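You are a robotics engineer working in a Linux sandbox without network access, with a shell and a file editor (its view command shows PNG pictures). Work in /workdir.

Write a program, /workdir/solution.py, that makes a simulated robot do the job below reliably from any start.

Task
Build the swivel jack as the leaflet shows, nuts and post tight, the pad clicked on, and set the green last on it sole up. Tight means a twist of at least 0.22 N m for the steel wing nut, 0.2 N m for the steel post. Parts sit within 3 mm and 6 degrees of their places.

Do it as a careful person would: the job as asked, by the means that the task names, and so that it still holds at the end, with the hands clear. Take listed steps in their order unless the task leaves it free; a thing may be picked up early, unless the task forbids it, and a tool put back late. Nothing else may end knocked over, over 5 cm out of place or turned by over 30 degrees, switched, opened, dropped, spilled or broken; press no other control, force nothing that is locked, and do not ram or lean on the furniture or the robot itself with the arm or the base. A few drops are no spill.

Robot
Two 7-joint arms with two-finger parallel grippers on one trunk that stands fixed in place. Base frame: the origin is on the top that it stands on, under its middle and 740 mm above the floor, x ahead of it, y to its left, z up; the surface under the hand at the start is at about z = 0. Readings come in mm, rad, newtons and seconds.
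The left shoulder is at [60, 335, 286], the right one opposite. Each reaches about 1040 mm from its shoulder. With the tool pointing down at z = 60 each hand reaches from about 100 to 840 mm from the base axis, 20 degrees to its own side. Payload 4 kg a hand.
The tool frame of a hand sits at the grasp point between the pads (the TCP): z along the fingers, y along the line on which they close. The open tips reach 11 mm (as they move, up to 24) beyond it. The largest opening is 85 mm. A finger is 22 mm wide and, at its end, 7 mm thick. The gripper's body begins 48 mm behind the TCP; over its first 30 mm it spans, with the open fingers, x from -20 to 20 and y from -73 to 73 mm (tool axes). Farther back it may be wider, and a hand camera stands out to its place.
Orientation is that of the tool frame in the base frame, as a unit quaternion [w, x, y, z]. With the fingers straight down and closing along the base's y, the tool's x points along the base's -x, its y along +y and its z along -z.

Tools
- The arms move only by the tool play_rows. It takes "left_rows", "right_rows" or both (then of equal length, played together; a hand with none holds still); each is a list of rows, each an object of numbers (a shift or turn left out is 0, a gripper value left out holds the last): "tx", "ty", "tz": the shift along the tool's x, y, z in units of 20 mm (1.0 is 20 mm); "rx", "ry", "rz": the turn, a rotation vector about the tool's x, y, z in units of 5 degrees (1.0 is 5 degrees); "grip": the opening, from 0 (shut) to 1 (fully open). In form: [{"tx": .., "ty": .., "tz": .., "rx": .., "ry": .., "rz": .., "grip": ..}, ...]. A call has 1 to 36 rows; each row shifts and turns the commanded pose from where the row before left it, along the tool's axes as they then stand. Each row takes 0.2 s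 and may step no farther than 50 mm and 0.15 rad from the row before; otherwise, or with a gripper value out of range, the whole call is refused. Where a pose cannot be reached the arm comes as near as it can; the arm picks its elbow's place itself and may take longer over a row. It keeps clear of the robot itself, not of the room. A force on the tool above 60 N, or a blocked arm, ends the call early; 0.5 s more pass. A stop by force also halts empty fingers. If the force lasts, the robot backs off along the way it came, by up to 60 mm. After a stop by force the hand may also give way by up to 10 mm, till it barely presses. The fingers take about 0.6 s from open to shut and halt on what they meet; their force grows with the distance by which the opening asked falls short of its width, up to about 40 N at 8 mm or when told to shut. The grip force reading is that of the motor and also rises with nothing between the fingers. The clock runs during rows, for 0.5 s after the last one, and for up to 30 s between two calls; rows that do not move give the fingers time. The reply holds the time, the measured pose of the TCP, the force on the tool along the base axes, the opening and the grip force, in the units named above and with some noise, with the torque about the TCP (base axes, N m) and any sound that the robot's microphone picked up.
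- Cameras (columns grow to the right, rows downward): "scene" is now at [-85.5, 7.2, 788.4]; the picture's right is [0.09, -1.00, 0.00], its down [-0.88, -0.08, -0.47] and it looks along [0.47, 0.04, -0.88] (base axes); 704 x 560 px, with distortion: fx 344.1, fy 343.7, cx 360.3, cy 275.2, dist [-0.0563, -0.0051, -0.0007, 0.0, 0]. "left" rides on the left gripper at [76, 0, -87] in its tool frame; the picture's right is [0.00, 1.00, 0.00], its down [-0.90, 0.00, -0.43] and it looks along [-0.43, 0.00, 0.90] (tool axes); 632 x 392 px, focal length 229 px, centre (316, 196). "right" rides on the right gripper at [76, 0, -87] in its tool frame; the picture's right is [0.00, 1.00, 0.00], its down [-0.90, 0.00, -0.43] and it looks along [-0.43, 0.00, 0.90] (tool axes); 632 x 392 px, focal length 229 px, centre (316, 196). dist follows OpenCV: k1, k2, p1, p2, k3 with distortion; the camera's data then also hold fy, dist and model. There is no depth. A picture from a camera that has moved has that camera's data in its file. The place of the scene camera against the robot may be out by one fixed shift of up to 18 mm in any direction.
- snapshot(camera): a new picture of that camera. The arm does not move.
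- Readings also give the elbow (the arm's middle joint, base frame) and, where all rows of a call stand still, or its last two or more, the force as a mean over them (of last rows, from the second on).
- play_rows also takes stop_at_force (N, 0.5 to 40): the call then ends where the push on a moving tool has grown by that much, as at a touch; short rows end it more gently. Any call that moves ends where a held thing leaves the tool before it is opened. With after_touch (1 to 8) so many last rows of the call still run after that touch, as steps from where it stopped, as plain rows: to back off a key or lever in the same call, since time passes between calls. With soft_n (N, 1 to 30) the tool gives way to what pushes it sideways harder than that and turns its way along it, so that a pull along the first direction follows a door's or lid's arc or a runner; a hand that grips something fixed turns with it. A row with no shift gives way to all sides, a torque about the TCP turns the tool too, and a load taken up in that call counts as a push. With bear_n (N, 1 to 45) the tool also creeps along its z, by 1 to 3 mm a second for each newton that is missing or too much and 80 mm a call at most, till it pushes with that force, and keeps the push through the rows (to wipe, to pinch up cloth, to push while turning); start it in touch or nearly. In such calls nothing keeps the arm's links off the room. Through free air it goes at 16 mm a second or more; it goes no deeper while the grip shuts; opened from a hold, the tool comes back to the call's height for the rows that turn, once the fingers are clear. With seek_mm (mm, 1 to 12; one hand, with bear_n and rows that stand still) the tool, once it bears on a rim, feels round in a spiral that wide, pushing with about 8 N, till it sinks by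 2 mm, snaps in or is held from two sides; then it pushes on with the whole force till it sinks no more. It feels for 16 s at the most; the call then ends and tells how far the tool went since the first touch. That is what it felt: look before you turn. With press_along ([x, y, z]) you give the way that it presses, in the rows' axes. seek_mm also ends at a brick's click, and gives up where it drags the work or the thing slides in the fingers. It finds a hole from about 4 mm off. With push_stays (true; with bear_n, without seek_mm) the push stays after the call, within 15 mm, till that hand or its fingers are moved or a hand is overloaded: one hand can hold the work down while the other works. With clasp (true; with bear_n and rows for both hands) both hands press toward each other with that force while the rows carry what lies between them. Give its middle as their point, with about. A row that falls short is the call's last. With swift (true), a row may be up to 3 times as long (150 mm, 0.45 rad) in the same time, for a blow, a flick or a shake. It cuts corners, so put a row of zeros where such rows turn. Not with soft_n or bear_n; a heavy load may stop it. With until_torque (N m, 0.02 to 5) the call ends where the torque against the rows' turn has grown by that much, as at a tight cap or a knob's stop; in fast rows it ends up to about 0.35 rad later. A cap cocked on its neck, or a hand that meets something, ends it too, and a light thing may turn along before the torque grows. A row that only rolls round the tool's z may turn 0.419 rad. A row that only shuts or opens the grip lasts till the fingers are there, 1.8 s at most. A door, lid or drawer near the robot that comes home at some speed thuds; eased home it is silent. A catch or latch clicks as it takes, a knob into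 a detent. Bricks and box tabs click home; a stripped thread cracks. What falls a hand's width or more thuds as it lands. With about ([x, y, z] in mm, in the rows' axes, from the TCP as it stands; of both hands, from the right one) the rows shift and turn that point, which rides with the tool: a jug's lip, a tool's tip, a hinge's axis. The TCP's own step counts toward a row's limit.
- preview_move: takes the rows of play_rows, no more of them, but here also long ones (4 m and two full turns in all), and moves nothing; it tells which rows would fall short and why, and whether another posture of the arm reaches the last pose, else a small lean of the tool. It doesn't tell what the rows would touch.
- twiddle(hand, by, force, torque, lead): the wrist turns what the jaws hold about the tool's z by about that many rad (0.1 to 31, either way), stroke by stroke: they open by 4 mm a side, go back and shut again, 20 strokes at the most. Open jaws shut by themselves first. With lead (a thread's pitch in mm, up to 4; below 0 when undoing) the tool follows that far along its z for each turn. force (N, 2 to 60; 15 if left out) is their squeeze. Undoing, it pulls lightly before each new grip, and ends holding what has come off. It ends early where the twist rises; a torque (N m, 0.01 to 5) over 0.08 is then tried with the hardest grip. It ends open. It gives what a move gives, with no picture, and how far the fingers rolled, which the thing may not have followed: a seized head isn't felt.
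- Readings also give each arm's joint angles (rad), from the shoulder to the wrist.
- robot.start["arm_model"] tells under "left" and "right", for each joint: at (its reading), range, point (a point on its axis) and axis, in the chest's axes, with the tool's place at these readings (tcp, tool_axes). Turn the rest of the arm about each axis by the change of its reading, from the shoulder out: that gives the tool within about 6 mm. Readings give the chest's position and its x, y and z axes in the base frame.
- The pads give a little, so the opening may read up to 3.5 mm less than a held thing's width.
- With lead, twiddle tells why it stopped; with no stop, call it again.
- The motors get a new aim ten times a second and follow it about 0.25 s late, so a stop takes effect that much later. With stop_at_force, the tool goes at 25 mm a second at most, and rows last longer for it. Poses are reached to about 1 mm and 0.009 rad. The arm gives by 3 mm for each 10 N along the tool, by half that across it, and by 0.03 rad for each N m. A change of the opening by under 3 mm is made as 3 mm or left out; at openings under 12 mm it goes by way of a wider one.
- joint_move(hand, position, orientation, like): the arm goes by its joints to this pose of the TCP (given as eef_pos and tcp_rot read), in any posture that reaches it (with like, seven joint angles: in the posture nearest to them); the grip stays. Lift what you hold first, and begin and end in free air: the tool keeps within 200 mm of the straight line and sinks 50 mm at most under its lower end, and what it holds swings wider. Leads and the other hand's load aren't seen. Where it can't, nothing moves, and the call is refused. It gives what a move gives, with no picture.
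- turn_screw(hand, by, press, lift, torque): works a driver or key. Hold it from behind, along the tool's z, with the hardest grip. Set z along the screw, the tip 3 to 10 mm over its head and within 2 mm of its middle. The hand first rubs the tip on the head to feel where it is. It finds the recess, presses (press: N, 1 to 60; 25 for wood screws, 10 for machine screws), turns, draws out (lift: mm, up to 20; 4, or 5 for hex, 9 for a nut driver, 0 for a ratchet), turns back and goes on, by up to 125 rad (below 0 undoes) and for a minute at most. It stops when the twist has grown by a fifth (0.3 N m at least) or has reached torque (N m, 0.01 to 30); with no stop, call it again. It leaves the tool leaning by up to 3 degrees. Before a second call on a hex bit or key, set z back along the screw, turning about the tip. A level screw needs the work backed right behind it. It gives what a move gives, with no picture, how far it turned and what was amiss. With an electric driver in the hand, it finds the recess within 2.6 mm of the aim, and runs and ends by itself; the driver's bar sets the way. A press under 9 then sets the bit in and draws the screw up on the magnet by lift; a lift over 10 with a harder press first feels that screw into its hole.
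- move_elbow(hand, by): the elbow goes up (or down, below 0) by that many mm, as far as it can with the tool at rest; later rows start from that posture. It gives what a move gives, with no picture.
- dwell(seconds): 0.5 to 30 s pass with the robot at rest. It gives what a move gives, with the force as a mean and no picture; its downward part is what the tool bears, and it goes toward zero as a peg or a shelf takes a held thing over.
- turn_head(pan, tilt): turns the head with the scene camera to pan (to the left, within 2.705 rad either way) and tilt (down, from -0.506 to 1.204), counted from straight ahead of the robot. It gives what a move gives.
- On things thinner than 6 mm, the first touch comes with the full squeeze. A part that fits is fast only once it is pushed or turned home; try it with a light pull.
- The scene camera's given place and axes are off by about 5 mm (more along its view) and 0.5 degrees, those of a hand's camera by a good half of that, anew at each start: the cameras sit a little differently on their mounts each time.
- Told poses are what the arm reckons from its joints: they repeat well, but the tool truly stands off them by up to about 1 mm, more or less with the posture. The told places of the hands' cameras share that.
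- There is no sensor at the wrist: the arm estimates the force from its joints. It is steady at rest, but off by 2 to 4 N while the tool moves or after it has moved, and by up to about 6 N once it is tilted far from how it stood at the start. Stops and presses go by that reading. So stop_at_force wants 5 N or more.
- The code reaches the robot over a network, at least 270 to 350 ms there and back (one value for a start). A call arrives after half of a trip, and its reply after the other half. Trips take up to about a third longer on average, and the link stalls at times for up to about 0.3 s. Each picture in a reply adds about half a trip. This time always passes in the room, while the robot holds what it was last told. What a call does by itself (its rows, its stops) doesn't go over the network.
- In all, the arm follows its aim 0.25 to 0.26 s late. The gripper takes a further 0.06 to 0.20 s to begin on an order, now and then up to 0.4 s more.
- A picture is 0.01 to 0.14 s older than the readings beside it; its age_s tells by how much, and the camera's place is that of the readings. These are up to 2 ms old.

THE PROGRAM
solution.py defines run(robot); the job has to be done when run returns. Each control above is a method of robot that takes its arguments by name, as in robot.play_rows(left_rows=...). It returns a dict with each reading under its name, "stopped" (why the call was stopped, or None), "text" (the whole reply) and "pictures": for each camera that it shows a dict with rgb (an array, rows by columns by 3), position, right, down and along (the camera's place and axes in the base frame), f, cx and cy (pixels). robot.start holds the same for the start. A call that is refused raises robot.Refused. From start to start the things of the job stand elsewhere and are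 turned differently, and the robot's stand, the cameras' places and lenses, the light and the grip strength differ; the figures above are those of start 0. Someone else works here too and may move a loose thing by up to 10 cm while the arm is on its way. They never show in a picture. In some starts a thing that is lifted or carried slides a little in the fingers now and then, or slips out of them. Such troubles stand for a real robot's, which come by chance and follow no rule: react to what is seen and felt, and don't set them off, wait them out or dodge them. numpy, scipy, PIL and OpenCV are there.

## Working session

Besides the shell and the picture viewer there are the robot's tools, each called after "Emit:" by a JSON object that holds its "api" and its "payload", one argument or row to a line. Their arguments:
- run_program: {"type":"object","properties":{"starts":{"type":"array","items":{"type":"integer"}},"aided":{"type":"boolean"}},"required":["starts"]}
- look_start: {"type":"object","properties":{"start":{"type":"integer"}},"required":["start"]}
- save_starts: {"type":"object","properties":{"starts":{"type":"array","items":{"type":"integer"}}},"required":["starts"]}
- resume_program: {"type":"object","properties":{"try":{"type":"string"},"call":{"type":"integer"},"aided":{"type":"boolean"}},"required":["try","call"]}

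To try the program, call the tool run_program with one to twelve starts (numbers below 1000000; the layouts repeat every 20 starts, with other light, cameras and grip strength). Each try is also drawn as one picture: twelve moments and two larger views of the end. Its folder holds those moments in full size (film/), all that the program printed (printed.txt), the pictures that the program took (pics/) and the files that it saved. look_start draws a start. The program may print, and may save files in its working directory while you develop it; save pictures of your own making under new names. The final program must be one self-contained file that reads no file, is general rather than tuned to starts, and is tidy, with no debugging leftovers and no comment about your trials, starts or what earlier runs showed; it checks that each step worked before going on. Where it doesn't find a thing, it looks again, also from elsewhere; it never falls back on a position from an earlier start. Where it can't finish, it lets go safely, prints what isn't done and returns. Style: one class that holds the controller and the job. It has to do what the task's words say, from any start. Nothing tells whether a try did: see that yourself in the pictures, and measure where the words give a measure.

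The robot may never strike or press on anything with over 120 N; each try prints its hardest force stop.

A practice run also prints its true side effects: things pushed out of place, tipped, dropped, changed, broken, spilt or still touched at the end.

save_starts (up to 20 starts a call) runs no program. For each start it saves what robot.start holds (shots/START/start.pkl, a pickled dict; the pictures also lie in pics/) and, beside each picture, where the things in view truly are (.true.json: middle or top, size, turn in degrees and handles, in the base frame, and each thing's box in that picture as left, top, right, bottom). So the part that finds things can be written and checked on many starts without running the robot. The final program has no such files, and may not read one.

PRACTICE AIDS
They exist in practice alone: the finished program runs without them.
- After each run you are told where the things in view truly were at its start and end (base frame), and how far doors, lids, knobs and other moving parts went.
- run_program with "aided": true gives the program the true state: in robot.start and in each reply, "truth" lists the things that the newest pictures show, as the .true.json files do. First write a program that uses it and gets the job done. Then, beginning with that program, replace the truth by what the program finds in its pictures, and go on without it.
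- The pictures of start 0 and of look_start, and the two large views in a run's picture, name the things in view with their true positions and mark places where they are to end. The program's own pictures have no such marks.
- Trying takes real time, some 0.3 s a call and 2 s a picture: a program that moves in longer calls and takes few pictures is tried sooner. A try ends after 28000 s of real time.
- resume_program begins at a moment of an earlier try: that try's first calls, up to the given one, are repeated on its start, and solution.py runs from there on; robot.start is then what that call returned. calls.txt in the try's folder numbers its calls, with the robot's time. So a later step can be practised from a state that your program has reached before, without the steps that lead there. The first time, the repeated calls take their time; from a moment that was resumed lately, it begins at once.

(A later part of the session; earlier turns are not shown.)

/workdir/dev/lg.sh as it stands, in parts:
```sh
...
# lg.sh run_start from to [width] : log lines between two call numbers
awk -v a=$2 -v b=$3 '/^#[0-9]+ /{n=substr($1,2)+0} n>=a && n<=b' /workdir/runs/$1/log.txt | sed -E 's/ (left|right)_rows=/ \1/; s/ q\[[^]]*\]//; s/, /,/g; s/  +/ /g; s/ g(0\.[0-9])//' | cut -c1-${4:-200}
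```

View /workdir/runs/013_start1/film.png

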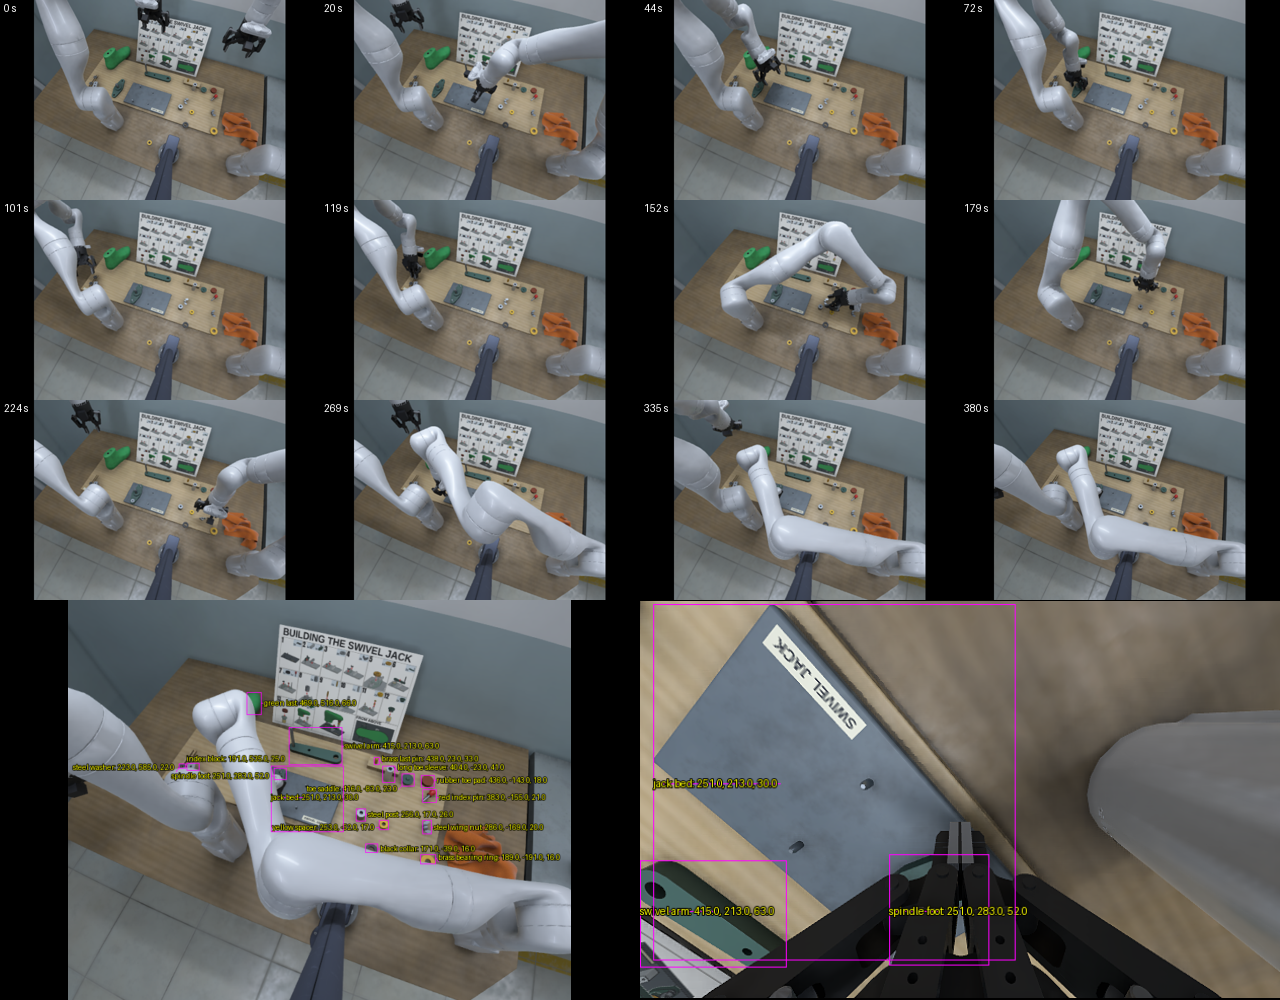

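```bash
cd /workdir && awk '/^#[0-9]+ /{n=substr($1,2)+0} n>=69 && n<=175' runs/013_start1/log.txt | sed -E 's/ (left|right)_rows=/ \1/; s/, /,/g; s/  +/ /g' | cut -c1-290
```

```text
#69 t126 c0 left4 p[200.4,283.2,76.7] F[-0.3,-1.3,1.7] M[0.15,-0.2,0.18] w21.8 g42.8 q[-0.3,0.6,-0.6,2.4,0.3,0.7,-0.6] 
#70 t128 c0 left8 stop_at_force=9 p[200.5,282.6,72.7] F[-2.0,-1.6,2.6] M[0.21,-0.34,0.19] w21.8 g42.6 q[-0.3,0.6,-0.6,2.4,0.3,0.7,-0.6] stopped in row 6 (left hand): FORCE
 lower left [ 201.1 282.7 57.3 -175.9 0.6 37.9] 16 2.30 9 -> 15.43 
#71 t129 c0 left1 p[200.6,282.8,74.8] F[-1.3,-1.2,0.6] M[0.2,-0.08,0.11] w21.8 g42.6 q[-0.3,0.6,-0.6,2.4,0.3,0.7,-0.6] 
#72 t134 c0 left3 bear_n=14 seek_mm=4 p[202.8,282.2,60.4] F[-1.5,-0.9,1.3] M[0.18,0.02,0.11] w21.8 g42.5 q[-0.2,0.6,-0.6,2.4,0.3,0.7,-0.6] the left tool went since the first touch: [2.5,-0.4,-12.3] stopped in row 3 (left hand): it sank and bears again,or is held from two sides; the command
 slide_in left . [ 201.1 282.7 57.3 -175.9 0.6 37.9] -> True 
#73 t135 c0 left1 p[202.8,282.2,60.3] F[-0.5,-1.2,0.7] M[0.17,0.01,0.06] w30.4 g0.0 q[-0.2,0.6,-0.6,2.4,0.3,0.7,-0.6] 
#74 t137 c0 left4 p[203.6,282.0,121.9] F[-1.9,-2.5,-0.6] M[0.32,-0.23,-0.28] w30.4 g0.1 q[-0.4,0.4,-0.7,2.3,0.2,0.9,-0.4] 
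#75 c0 pic19
 refit -> None bed [ 0.1 0.1 -0.1] yaw0.01 sup0.53 washer [-2.3 0.5 -3.2] yaw0.01 sup0.44
 seated <washer [199.4 282.7 31.7 0. -0. -0.7] s0.43> left [200. 282.8 31.8 0. -0. -0.7] -> True 
 fit_part washer . -> <washer [199.4 282.7 31.7 0. -0. -0.7] s0.43> 
===== fit_part washer done at call 75 t 136.6
 approach <wing nut [309.7 8.3 20.3 90. -1.1 -1.1] s0.43> . -> None 
#77 t143 c0 left15 p[310.3,27.7,116.7] F[-1.4,0.4,2.1] M[0.01,-0.14,0.0] w85.0 g0.0 q[0.2,0.7,-1.0,1.9,0.7,0.9,0.0] 
#78 c0 pic20
 confirm <spacer [253.4 -52.8 12. -0. 0. 1.6] s0.44> . -> True by [ 0. -1.6 -0. ]
 confirm <post [256.6 16. 12. 0. 0. -1.5] s0.50> . -> True by [ 0.1 -1.8 0. ]
 confirm <sleeve [404.6 -24.5 12. 0. 0. 5.4] s0.29> . -> True by [-0. -1.7 -0.1]
 confirm <wing nut [306.8 6.4 20.3 89. -15.4 14.4] s0.46> . -> True by [-2.9 -1.9 -0. ]
#80 t147 c0 left8 p[306.7,-18.7,101.7] F[1.4,0.6,2.1] M[-0.42,0.39,0.32] w85.0 g0.0 q[0.8,1.1,-0.7,1.2,0.7,1.8,0.0] 
#81 c0 pic21
 confirm <swivel arm [418.9 147.4 11.9 0. -0. 92.6] s0.31> . -> True by [ 0.3 0.1 -0.1]
 confirm <spacer [253.4 -53.2 12. 0. 0. 1.6] s0.41> . -> True by [ 0. -0.4 -0. ]
 confirm <post [256.5 15.8 12. -0. 0. -4.6] s0.40> . -> True by [-0.1 -0.1 -0. ]
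 confirm <sleeve [404.3 -24.5 12. 0. 0. 9.3] s0.21> . -> True by [-0.3 -0. 0. ]
 confirm <wing nut [306.9 5. 20.3 88.8 -16.1 13.6] s0.27> . -> True by [ 0.1 -1.4 0. ]
 approach <wing nut [306.9 5. 20.3 88.8 -16.1 13.6] s0.27> . -> <plan left c4.8 at[306.2 -20.1 36.6] lean50 slant40 open56> 
#83 t152 c0 left15 stop_at_force=9 p[306.3,-20.3,36.4] F[-0.4,0.1,3.0] M[-0.51,0.14,0.34] w56.6 g0.2 q[0.9,1.2,-0.7,1.2,0.7,1.7,-0.0] 
#84 t154 c0 left1 p[306.7,-20.7,37.3] F[-0.5,-1.5,3.2] M[-0.14,0.08,0.1] w0.0 g32.5 q[0.9,1.2,-0.7,1.2,0.7,1.7,-0.0] 
#85 t156 c0 left1 p[306.0,-20.4,35.9] F[-1.5,0.1,0.9] M[-0.21,0.11,0.06] w55.8 g0.0 q[0.9,1.2,-0.7,1.2,0.7,1.7,-0.0] 
 shun left [ 306.2 -20.1 36.6 -102.4 105.4 37.3] -> None 
#86 t157 c0 left3 p[306.1,-20.0,96.8] F[0.9,-2.3,-0.3] M[0.07,0.56,-0.07] w55.8 g0.1 q[0.8,1.1,-0.7,1.2,0.7,1.7,0.0] 
 take <wing nut [306.9 5. 20.3 88.8 -16.1 13.6] s0.27> <plan left c4.8 at[306.2 -20.1 36.6] lean50 slant40 open56> -> False 
 approach <wing nut [306.9 5. 20.3 88.8 -16.1 13.6] s0.27> . -> None 
#88 t161 c0 left7 p[307.2,24.9,117.4] F[-2.0,-1.8,1.2] M[0.46,-0.22,0.13] w85.0 g0.0 q[0.2,0.7,-1.0,1.9,0.7,0.9,0.0] 
#89 c0 pic22
 confirm <spacer [253.3 -53.1 12. 0. 0. 5. ] s0.48> . -> True by [-0.1 0.1 -0. ]
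 confirm <post [256.4 15.9 12. -0. 0. -7.4] s0.44> . -> True by [-0.1 0.1 -0. ]
 confirm <sleeve [404.2 -24.5 12. 0. 0. -49.4] s0.25> . -> True by [-0.1 -0. 0. ]
 confirm <wing nut [306.9 5. 20.3 88.8 -16.1 13.6] s0.27> . -> False by [0. 0. 0.]
 spot -> None <wing nut [319.9 43. 20.3 48. -83.9 -63.7] s0.36>
 approach <wing nut [306.9 5. 20.3 88.8 -16.1 13.6] s0.27> . -> None 
 approach <wing nut [319.9 43. 20.3 48. -83.9 -63.7] s0.36> . -> None 
 approach <wing nut [319.9 43. 20.3 48. -83.9 -63.7] s0.36> . -> None 
#91 t170 c0 left11 p[303.1,45.5,100.2] F[-1.9,-0.3,1.7] M[0.06,-0.31,0.06] w85.0 g0.0 q[0.5,0.5,-0.6,2.0,0.4,0.7,-1.1] 
#92 c0 pic23
 confirm <spacer [254.3 -52. 12. 0. -0. 3.8] s0.57> . -> True by [1. 1.1 0.1]
 confirm <post [257.5 16.9 12. 0. 0. 6.8] s0.42> . -> True by [1.1 1. 0. ]
 confirm <wing nut [321. 43.8 20.3 46.8 -84.9 -65. ] s0.29> . -> True by [ 1.1 0.9 -0. ]
 approach <wing nut [321. 43.8 20.3 46.8 -84.9 -65. ] s0.29> . -> <plan left c0.9 at[304. 47.9 34.9] lean90 slant0 open56> 
#94 t174 c0 left15 stop_at_force=9 p[304.0,47.0,35.8] F[-2.3,-2.0,4.8] M[-0.03,-0.48,0.27] w56.2 g0.1 q[0.5,0.7,-0.4,2.1,0.6,0.5,-1.2] 
#95 t176 c0 left1 p[303.9,47.8,35.2] F[-1.5,0.3,1.7] M[-0.15,-0.2,0.19] w36.7 g42.7 q[0.5,0.7,-0.4,2.1,0.6,0.5,-1.2] 
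#96 t177 c0 left3 p[304.2,48.2,75.4] F[-1.4,-0.7,0.3] M[0.12,-0.15,0.04] w36.7 g43.1 q[0.5,0.6,-0.5,2.1,0.5,0.6,-1.1] 
 take <wing nut [321. 43.8 20.3 46.8 -84.9 -65. ] s0.29> <plan left c0.9 at[304. 47.9 34.9] lean90 slant0 open56> -> True 
#98 t179 c0 left2 p[349.1,31.0,75.8] F[-1.8,-1.9,-0.1] M[0.19,-0.07,0.16] w36.7 g43.5 q[0.5,0.6,-0.5,1.9,0.4,0.7,-1.2] 
 aim left . [366.3 31.5 20.3 69.3 -69.3 -69.3] -> [ 349. 31.5 35.8 -180. 0. 0. ] 
#99 t180 c0 left3 p[348.5,31.4,42.9] F[-2.5,-0.2,2.5] M[0.04,-0.39,0.2] w36.7 g42.9 q[0.5,0.7,-0.4,1.9,0.5,0.6,-1.2] 
#100 t182 c0 left7 stop_at_force=6 p[348.8,31.9,36.1] F[-2.9,-1.9,2.0] M[0.25,-0.51,0.23] w36.7 g42.9 q[0.5,0.7,-0.4,1.9,0.5,0.6,-1.3] 
 lower left [ 349. 31.5 35.8 -180. 0. 0. ] 4 0.50 6 -> 0.26 
 set_down left . [ 349. 31.5 35.8 -180. 0. 0. ] -> True 
#101 t184 c0 left1 p[348.9,31.8,36.3] F[-2.9,-1.9,2.2] M[0.25,-0.51,0.22] w46.0 g0.1 q[0.5,0.7,-0.4,1.9,0.5,0.6,-1.3] 
#102 t185 c0 left3 p[349.3,31.7,81.6] F[-1.2,-0.4,0.7] M[0.11,-0.11,-0.08] w46.0 g0.1 q[0.5,0.6,-0.5,1.9,0.4,0.7,-1.2] 
 approach <wing nut [366.1 31.9 20.6 69.2 -69.4 -69.4] s0.29> . -> None 
#104 t189 c0 left1 p[325.1,31.3,117.9] F[-1.7,0.4,-0.2] M[0.12,-0.34,-0.01] w85.0 g0.1 q[0.5,0.5,-0.5,1.9,0.4,0.8,-1.2] 
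#105 c0 pic24
 confirm <saddle [417.1 -82.8 12. 0. 0. -1.7] s0.32> . -> True by [ 1. -0.8 -0. ]
 confirm <post [257.4 17.1 12. 0. 0. 2.5] s0.42> . -> True by [-0.1 0.2 -0. ]
 confirm <sleeve [405.5 -23.2 12. -0. 0. -37.1] s0.19> . -> True by [1.2 1.3 0. ]
 confirm <wing nut [367.1 31.6 20.3 67.3 -72.3 -72.3] s0.35> . -> True by [ 1. -0.2 -0.3]
#107 t193 c0 left6 p[341.9,33.5,101.5] F[-2.0,1.1,1.7] M[-0.31,0.12,-0.14] w85.0 g0.1 q[1.5,0.6,0.2,2.4,1.6,0.5,-2.8] 
#108 c0 pic25
 confirm <saddle [417. -82.9 12. 0. 0. 0.5] s0.43> . -> True by [-0. -0.1 -0. ]
 confirm <sleeve [405.5 -23.2 12. 0. 0. -33.4] s0.32> . -> True by [ 0. -0.1 -0. ]
 confirm <wing nut [366.8 32.4 20.3 60.1 -73. -61.6] s0.39> . -> True by [-0.2 0.7 -0. ]
 approach <wing nut [366.8 32.4 20.3 60.1 -73. -61.6] s0.39> . -> <plan left c4.5 at[340.3 32.4 35.9] lean43 slant46 open56> 
#110 t198 c0 left16 stop_at_force=9 p[340.7,32.2,36.2] F[0.2,1.4,3.0] M[-0.33,0.49,0.21] w56.2 g0.0 q[0.9,1.0,-0.6,2.3,1.8,1.3,-3.1] 
#111 t200 c0 left1 p[340.6,32.4,36.2] F[0.2,1.2,3.2] M[-0.33,0.48,0.21] w36.7 g42.1 q[0.9,1.0,-0.6,2.3,1.8,1.3,-3.1] 
#112 t201 c0 left3 p[340.9,32.1,75.8] F[-0.5,2.5,1.2] M[-0.37,0.41,-0.31] w36.7 g42.6 q[0.9,0.8,-0.7,2.3,1.7,1.3,-2.9] 
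 take <wing nut [366.8 32.4 20.3 60.1 -73. -61.6] s0.39> <plan left c4.5 at[340.3 32.4 35.9] lean43 slant46 open56> -> True 
#114 t206 c0 left16 p[249.7,-117.0,78.8] F[-1.4,-0.2,0.0] M[0.19,0.02,0.1] w36.7 g42.5 q[0.4,1.4,-1.2,1.2,0.5,1.4,-1.4] 
 aim left . [ 234.7 -117.5 12. -0. -0. -90. ] -> [ 249.9 -117.5 38.6 -167.5 0. 66. ] 
#115 t207 c0 left3 p[249.1,-117.2,44.7] F[-2.2,-0.1,0.5] M[0.17,-0.18,0.15] w36.7 g42.4 q[0.4,1.4,-1.2,1.2,0.5,1.4,-1.3] 
#116 t209 c0 left7 stop_at_force=6 p[250.6,-117.0,38.3] F[-2.2,-1.0,4.5] M[0.21,-0.3,0.13] w36.7 g42.8 q[0.4,1.4,-1.2,1.2,0.5,1.4,-1.3] 
 lower left [ 249.9 -117.5 38.6 -167.5 0. 66. ] 4 -0.50 6 -> -0.27 
 set_down left . [ 249.9 -117.5 38.6 -167.5 0. 66. ] -> True 
#117 t210 c0 left1 p[249.9,-117.3,38.0] F[-1.4,-1.1,2.2] M[0.2,-0.2,0.14] w46.4 g0.1 q[0.4,1.4,-1.2,1.2,0.5,1.4,-1.3] 
#118 t212 c0 left3 p[251.1,-116.8,83.3] F[-1.8,-1.6,-1.8] M[0.36,0.2,-0.17] w46.4 g0.0 q[0.4,1.4,-1.2,1.2,0.5,1.4,-1.4] 
#120 t218 c0 left23 p[400.3,560.9,291.1] F[-1.4,-1.2,1.2] M[0.24,-0.19,0.03] w46.4 g0.0 q[-1.4,0.8,-1.6,1.6,0.8,1.6,-0.8] 
#122 t224 c0 right27 p[235.1,-117.2,111.5] F[1.3,-1.6,0.9] M[0.31,0.15,0.12] w85.0 g0.0 q[0.8,0.3,-0.1,2.3,0.0,0.5,2.2] 
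#123 c0 pic26
 confirm <spacer [253.8 -51.7 12. 0. -0. 0.7] s0.45> . -> True by [-0.5 0.3 -0. ]
 confirm <bearing ring [ 189.3 -190.2 12. 0. 0. -3.9] s0.53> . -> True by [-0.1 -0. -0. ]
 confirm <collar [171.1 -38.1 12. -0. 0. 0.5] s0.45> . -> True by [-0.2 -0.1 -0. ]
 confirm <wing nut [ 280.8 -158.5 20.3 91.8 6.6 36.1] s0.44> . -> True by [-2.6 -1. -0. ]
 confirm <wing nut [ 235.2 -116.2 12. 0. 0. -70.2] s0.42> . -> True by [-0.2 0.8 0.3]
#125 t227 c0 right3 p[235.8,-116.1,111.6] F[1.1,-1.8,0.5] M[0.25,0.08,0.09] w85.0 g0.0 q[0.7,0.3,-0.2,2.3,0.1,0.5,2.5] 
#126 c0 pic27
 confirm <spacer [253.6 -51.5 12. 0. -0. 6.9] s0.48> . -> True by [-0.2 0.2 -0. ]
 confirm <bearing ring [ 189.4 -190.3 12. 0. 0. -0.8] s0.56> . -> True by [ 0.1 -0.1 -0. ]
 confirm <collar [171.1 -38.2 12. -0. 0. -1.4] s0.50> . -> True by [ 0. -0.1 0. ]
 confirm <wing nut [ 281.1 -158.6 20.3 91.8 6.6 36.1] s0.41> . -> True by [ 0.3 -0.1 -0. ]
 confirm <wing nut [ 235.3 -116.3 12. 0. -0. -69.9] s0.44> . -> True by [ 0.2 -0.1 -0. ]
#127 c0.3 preview_move {'right_rows': 13} right hand would fall short: row 10,11,12,13 (row 10: the arm would meet the robot's body; short by 0.0 mm and 0.524 rad; another posture of the arm reaches the last pose)
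 shun right [200.1 282.8 71.5 -45.8 174.1 0. ] -> None 
#129 t229 c0 right1 p[236.0,-116.4,112.8] F[1.1,-1.7,-0.2] M[0.22,0.21,0.06] w85.0 g0.0 q[0.7,0.3,-0.2,2.3,0.1,0.6,2.5] 
#130 c0 pic28
 confirm <spacer [253.3 -51.3 12. 0. -0. 6.7] s0.53> . -> True by [-0.3 0.2 0. ]
 confirm <bearing ring [ 189.4 -190.3 12. 0. 0. -1.2] s0.58> . -> True by [ 0. -0. -0.]
 confirm <collar [171.2 -38.3 12. -0. 0. -2.5] s0.52> . -> True by [ 0. -0. -0.]
 confirm <wing nut [ 281.2 -158.6 20.3 91.8 6.5 36. ] s0.41> . -> True by [ 0.1 -0. -0. ]
 confirm <wing nut [ 235.4 -116.3 12. 0. 0. -69.9] s0.45> . -> True by [ 0. -0. -0.]
#131 c0.2 preview_move {'right_rows': 13} right hand would fall short: row 11,12,13 (row 11: the arm would meet the robot's body; short by 0.0 mm and 1.03 rad; another posture of the arm reaches the last pose)
 shun right [200.1 282.8 71.5 -89.3 156.3 0. ] -> None 
#133 t232 c0 right1 p[235.9,-116.4,112.8] F[1.1,-1.6,-0.2] M[0.21,0.22,0.06] w85.0 g0.0 q[0.7,0.3,-0.2,2.3,0.1,0.6,2.5] 
#134 c0 pic29
 confirm <spacer [253.5 -51.3 12. 0. -0. 3.7] s0.54> . -> True by [ 0.2 -0. 0. ]
 confirm <bearing ring [ 189.5 -190.4 12. 0. 0. -1.5] s0.57> . -> True by [ 0.1 -0.1 -0. ]
 confirm <collar [171.3 -38.4 12. -0. 0. -5. ] s0.52> . -> True by [ 0.1 -0.1 0. ]
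 confirm <wing nut [ 281.3 -158.7 20.3 91.8 6.5 36. ] s0.40> . -> True by [ 0.1 -0. 0. ]
 confirm <wing nut [ 235.5 -116.3 12. 0. 0. -69.7] s0.47> . -> True by [ 0.1 -0. 0. ]
#135 c0.3 preview_move {'right_rows': 13} right hand would fall short: row 10,11,12,13 (row 10: the arm would meet the robot's body; short by 0.0 mm and 0.524 rad; another posture of the arm reaches the last pose)
 shun right [200.1 282.8 71.5 -45.8 174.1 0. ] -> None 
#137 t234 c0 right1 p[235.9,-116.4,112.7] F[1.2,-1.7,-0.2] M[0.21,0.23,0.06] w85.0 g0.0 q[0.7,0.3,-0.2,2.3,0.1,0.6,2.5] 
#138 c0 pic30
 confirm <spacer [253.5 -51.3 12. -0. -0. 1.9] s0.53> . -> True by [ 0. 0. -0.]
 confirm <bearing ring [ 189.5 -190.4 12. 0. 0. -1.9] s0.57> . -> True by [-0. 0. 0.]
 confirm <collar [171.3 -38.3 12. -0. 0. -5.1] s0.52> . -> True by [0. 0. 0.]
 confirm <wing nut [ 281.3 -158.7 20.3 91.8 6.5 36. ] s0.40> . -> True by [ 0. 0. -0.]
 confirm <wing nut [ 235.5 -116.3 12. 0. 0. -69.7] s0.47> . -> True by [0. 0. 0.]
 approach <wing nut [ 235.5 -116.3 12. 0. 0. -69.7] s0.47> . -> <plan right c5.1 at[ 235.5 -116.3 47.8] lean0 slant0 open56> 
#140 t239 c0 right14 stop_at_force=9 p[235.9,-116.7,47.3] F[1.1,-0.7,1.3] M[0.08,0.22,0.14] w56.2 g0.0 q[0.8,0.5,-0.1,2.4,0.2,0.3,2.5] 
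#141 t240 c0 right1 p[235.9,-116.9,47.5] F[1.0,-0.8,1.4] M[0.07,0.22,0.14] w37.8 g42.9 q[0.8,0.5,-0.1,2.4,0.2,0.3,2.5] 
#142 t241 c0 right3 p[235.6,-117.3,87.6] F[0.1,-0.5,-0.4] M[0.14,0.14,0.06] w37.8 g42.9 q[0.8,0.4,-0.2,2.3,0.1,0.4,2.5] 
 take <wing nut [ 235.5 -116.3 12. 0. 0. -69.7] s0.47> <plan right c5.1 at[ 235.5 -116.3 47.8] lean0 slant0 open56> -> True 
#144 t245 c0 right11 p[199.3,282.3,232.7] F[1.2,-0.8,0.1] M[0.06,0.13,0.13] w37.8 g43.2 q[1.4,0.8,0.2,0.8,-0.2,1.5,0.8] 
#145 c0 pic31
 regard right . -> None moved [ 0.4 -0.3 0. ] turn [-0. -0.2 -0. ] sup 0.49
 refit -> None bed [-1.9 1.7 0.2] yaw0.36 sup0.50
 aim right . [ 200.1 282.8 35.7 0. -0. -150.5] -> [ 198.4 283.7 71.2 -90.3 -155.5 -0.2] 
#146 t248 c0 right13 p[199.1,282.6,165.2] F[0.6,-0.3,1.1] M[0.14,0.12,0.13] w37.8 g42.5 q[1.4,0.9,0.2,1.0,-0.1,1.3,0.8] right hand out of reach,approached as far as the arm can: row 7 (row 7: the arm would meet the other arm; short by 11.0 mm and 0.0 rad)
#147 t256 c0 right36 stop_at_force=6 p[199.1,282.7,164.5] F[0.7,-0.6,0.6] M[0.14,0.09,0.14] w37.8 g42.5 q[1.4,0.9,0.2,1.0,-0.1,1.3,0.8] 
#148 t256 c0 right36 stop_at_force=6 p[199.1,282.8,164.5] F[0.6,-0.6,0.7] M[0.14,0.09,0.14] w37.8 g42.6 q[1.4,0.9,0.2,1.0,-0.1,1.3,0.8] right hand out of reach,approached as far as the arm can: row 1 (row 1: the arm would meet the other arm; short by 44.0 mm and 0.0 rad)
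REFUSED play_rows row 1 steps farther than a row can; nothing moved
 lower right [ 198.4 283.7 71.2 -90.3 -155.5 -0.2] 12 0 6 -> 93.30 
#150 t264 c0 right30 bear_n=5 p[198.4,284.1,119.1] F[0.6,-0.7,0.9] M[0.17,0.07,0.16] w37.8 g42.5 q[1.7,1.0,0.9,1.0,-0.8,1.4,-3.0] 
#151 t266 c0 right6 stop_at_force=7 p[198.5,283.8,124.9] F[0.3,-0.7,-0.2] M[0.14,0.15,0.05] w37.8 g42.7 q[1.7,1.0,0.9,1.0,-0.8,1.4,-3.0] 
#152 t267 c0 right3 p[198.7,283.9,118.8] F[0.0,-0.6,1.1] M[0.14,-0.02,0.17] w37.8 g42.8 q[1.7,1.0,0.9,1.0,-0.8,1.4,-3.0] 
 holds_fast right -> False 
 screw_on right . [ 198.4 283.7 71.2 -90.3 -155.5 -0.2] -> False 
#153 t269 c0 right6 p[198.7,284.2,146.1] F[0.9,-0.6,-1.6] M[0.06,0.14,0.05] w37.8 g43.2 q[1.7,1.0,0.9,1.0,-0.7,1.4,-3.1] 
 shun right [ 198.4 283.7 71.2 -90.3 -155.5 -0.2] -> None 
#155 t271 c0 right1 p[198.5,285.1,123.1] F[0.5,-1.2,-0.2] M[0.19,0.04,0.21] w37.8 g43.1 q[1.7,1.0,0.9,1.0,-0.8,1.4,-3.0] 
#156 c0 pic32
 regard right . -> None moved [0.6 0.5 0. ] turn [-0. -0.2 0. ] sup 0.47
 refit -> None bed [ 0.4 -0.6 -0.2] yaw0.25 sup0.36
 aim right . [197.8 284.2 35.9 0. 0. -30.1] -> [ 198.8 284.6 71. 89.6 -155.7 0.4] 
#157 t273 c0 right4 p[198.4,284.4,85.8] F[0.9,-1.3,0.8] M[0.03,0.13,0.18] w37.8 g43.0 q[1.7,1.1,0.9,1.1,-0.8,1.3,-3.0] 
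#158 t275 c0 right8 stop_at_force=6 p[198.3,284.0,81.4] F[0.3,-0.6,1.7] M[0.12,0.09,0.16] w37.8 g42.7 q[1.7,1.1,0.9,1.1,-0.8,1.3,-3.0] stopped in row 8 (right hand): FORCE
 lower right [ 198.8 284.6 71. 89.6 -155.7 0.4] 12 0 6 -> 10.41 
#159 t276 c0 right30 bear_n=5 p[179.5,256.1,49.3] F[0.9,-1.7,0.9] M[0.28,0.05,0.1] w0.0 g25.9 q[1.8,1.3,1.3,1.1,-1.1,1.6,-3.1] right hand out of reach,approached as far as the arm can: row 2 (row 2: joint 7 at its end (1 is at the shoulder); short by 0.0 mm and 0.052 rad) stops so far: 1,t
#160 t278 c0 right6 stop_at_force=7 p[180.4,256.1,55.0] F[1.0,-0.8,0.6] M[0.17,0.31,0.14] w0.0 g25.9 q[1.8,1.3,1.3,1.1,-1.1,1.6,-3.1] stops so far: 1,the hardest at 139 N
#161 t280 c0 right3 p[180.4,256.1,49.4] F[0.1,-1.1,2.2] M[0.3,0.11,0.11] w0.0 g25.9 q[1.8,1.3,1.3,1.1,-1.1,1.6,-3.1] stops so far: 1,the hardest at 139 N
 holds_fast right -> False 
 screw_on right . [ 198.8 284.6 71. 89.6 -155.7 0.4] -> False 
#162 t282 c0 right6 p[180.8,256.1,76.3] F[1.0,-0.8,-1.4] M[0.11,0.07,0.02] w0.0 g25.8 q[1.8,1.3,1.4,1.0,-1.2,1.7,-3.1] stops so far: 1,the hardest at 139 N
 approach <wing nut [ 281.3 -158.7 20.3 91.8 6.5 36. ] s0.40> . -> None 
 approach <wing nut [ 281.3 -158.7 20.3 91.8 6.5 36. ] s0.40> . -> None 
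#163 c4.3 preview_move {'right_rows': 18} right hand would fall short: row 1,2,3,4,5,6,7,8,9,10,11,12,13,14,15,16,17,18 (row 1: the arm would meet the robot's body; short by 19.0 mm and 0.087 rad; another posture of the arm r
#164 c0.0 preview_move {'right_rows': 18} right hand would fall short: row 1,2,3,4,5,6,7,8,9,10,11,12,13,14,15,16,17,18 (row 1: the arm would meet the robot's body; short by 14.0 mm and 0.087 rad; another posture of the arm r
#165 c0.0 preview_move {'right_rows': 19} right hand would fall short: row 2,3,4,5,6,7,8,9,10,11,12,13,14,15,16,17,18,19 (row 2: the arm would meet the robot's body; short by 20.0 mm and 0.087 rad; another posture of the arm 
 shun right [ 289.3 -174.2 34.9 93.9 153.5 -0. ] -> None 
#166 c0.1 preview_move {'right_rows': 35} right hand would fall short: row 1,2,3,4,5,6,7,8,9,10,11,12,13,14,15,16,17,18,19,20,21,22,23,24,25,26,27,28,29,30,31,32,33,34 (row 1: the arm would meet the robot's bo
#167 c0.0 preview_move {'right_rows': 35} right hand would fall short: row 1,2,3,4,5,6,7,8,9,10,11,12,13,14,15,16,17,18,19,20,21,22,23,24,25,26,27,28,29,30,31,32,33,34 (row 1: the arm would meet the robot's bo
#168 c0.0 preview_move {'right_rows': 20} right hand would fall short: row 2,3,4,5,6,7,8,9,10,11,12,13,14,15,16,17,18,19,20 (row 2: joint 6,7 at its end (1 is at the shoulder); short by 65.0 mm and 0.0 rad; another posture 
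#169 c0.0 preview_move {'left_rows': 20} left hand would fall short: row 12,13,14,15,16,17,18,19,20 (row 12: the arm would meet the other arm; short by 40.0 mm and 0.087 rad; no clear posture reaches the last pose from here)
#170 c0.0 preview_move {'left_rows': 21} left hand would fall short: row 11,12,13,14,15,16,17,18,19,20,21 (row 11: the arm would meet the other arm; short by 21.0 mm and 0.052 rad; no clear posture reaches the last pose from here)
#171 c0.0 preview_move {'left_rows': 24} left hand would fall short: row 13,14,15,16,17,18,19,20,21,22,23,24 (row 13: the arm would meet the other arm; short by 41.0 mm and 0.087 rad; no clear posture reaches the last pose from he
#173 t290 c0 left1 p[400.4,559.8,290.9] F[-1.2,0.0,1.4] M[0.03,-0.12,0.06] w46.4 g0.1 q[-1.4,0.8,-1.6,1.6,0.8,1.6,-0.8] stops so far: 1,the hardest at 139 N
#174 t297 c0 joint_move hand=left p[399.8,559.6,289.5] F[0.7,-0.8,3.0] M[-0.31,0.52,0.03] w46.4 g0.1 q[-0.6,-0.1,-0.0,2.3,-0.1,0.3,0.1] stops so far: 1,the hardest at 139 N
 untwist left -> True 
#175 c0.0 preview_move {'left_rows': 26} left hand would fall short: row 17,18,19,20,21,22,23,24,25,26 (row 17: the arm would meet the other arm; short by 5.0 mm and 0.017 rad; no clear posture reaches the last pose from here)
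```

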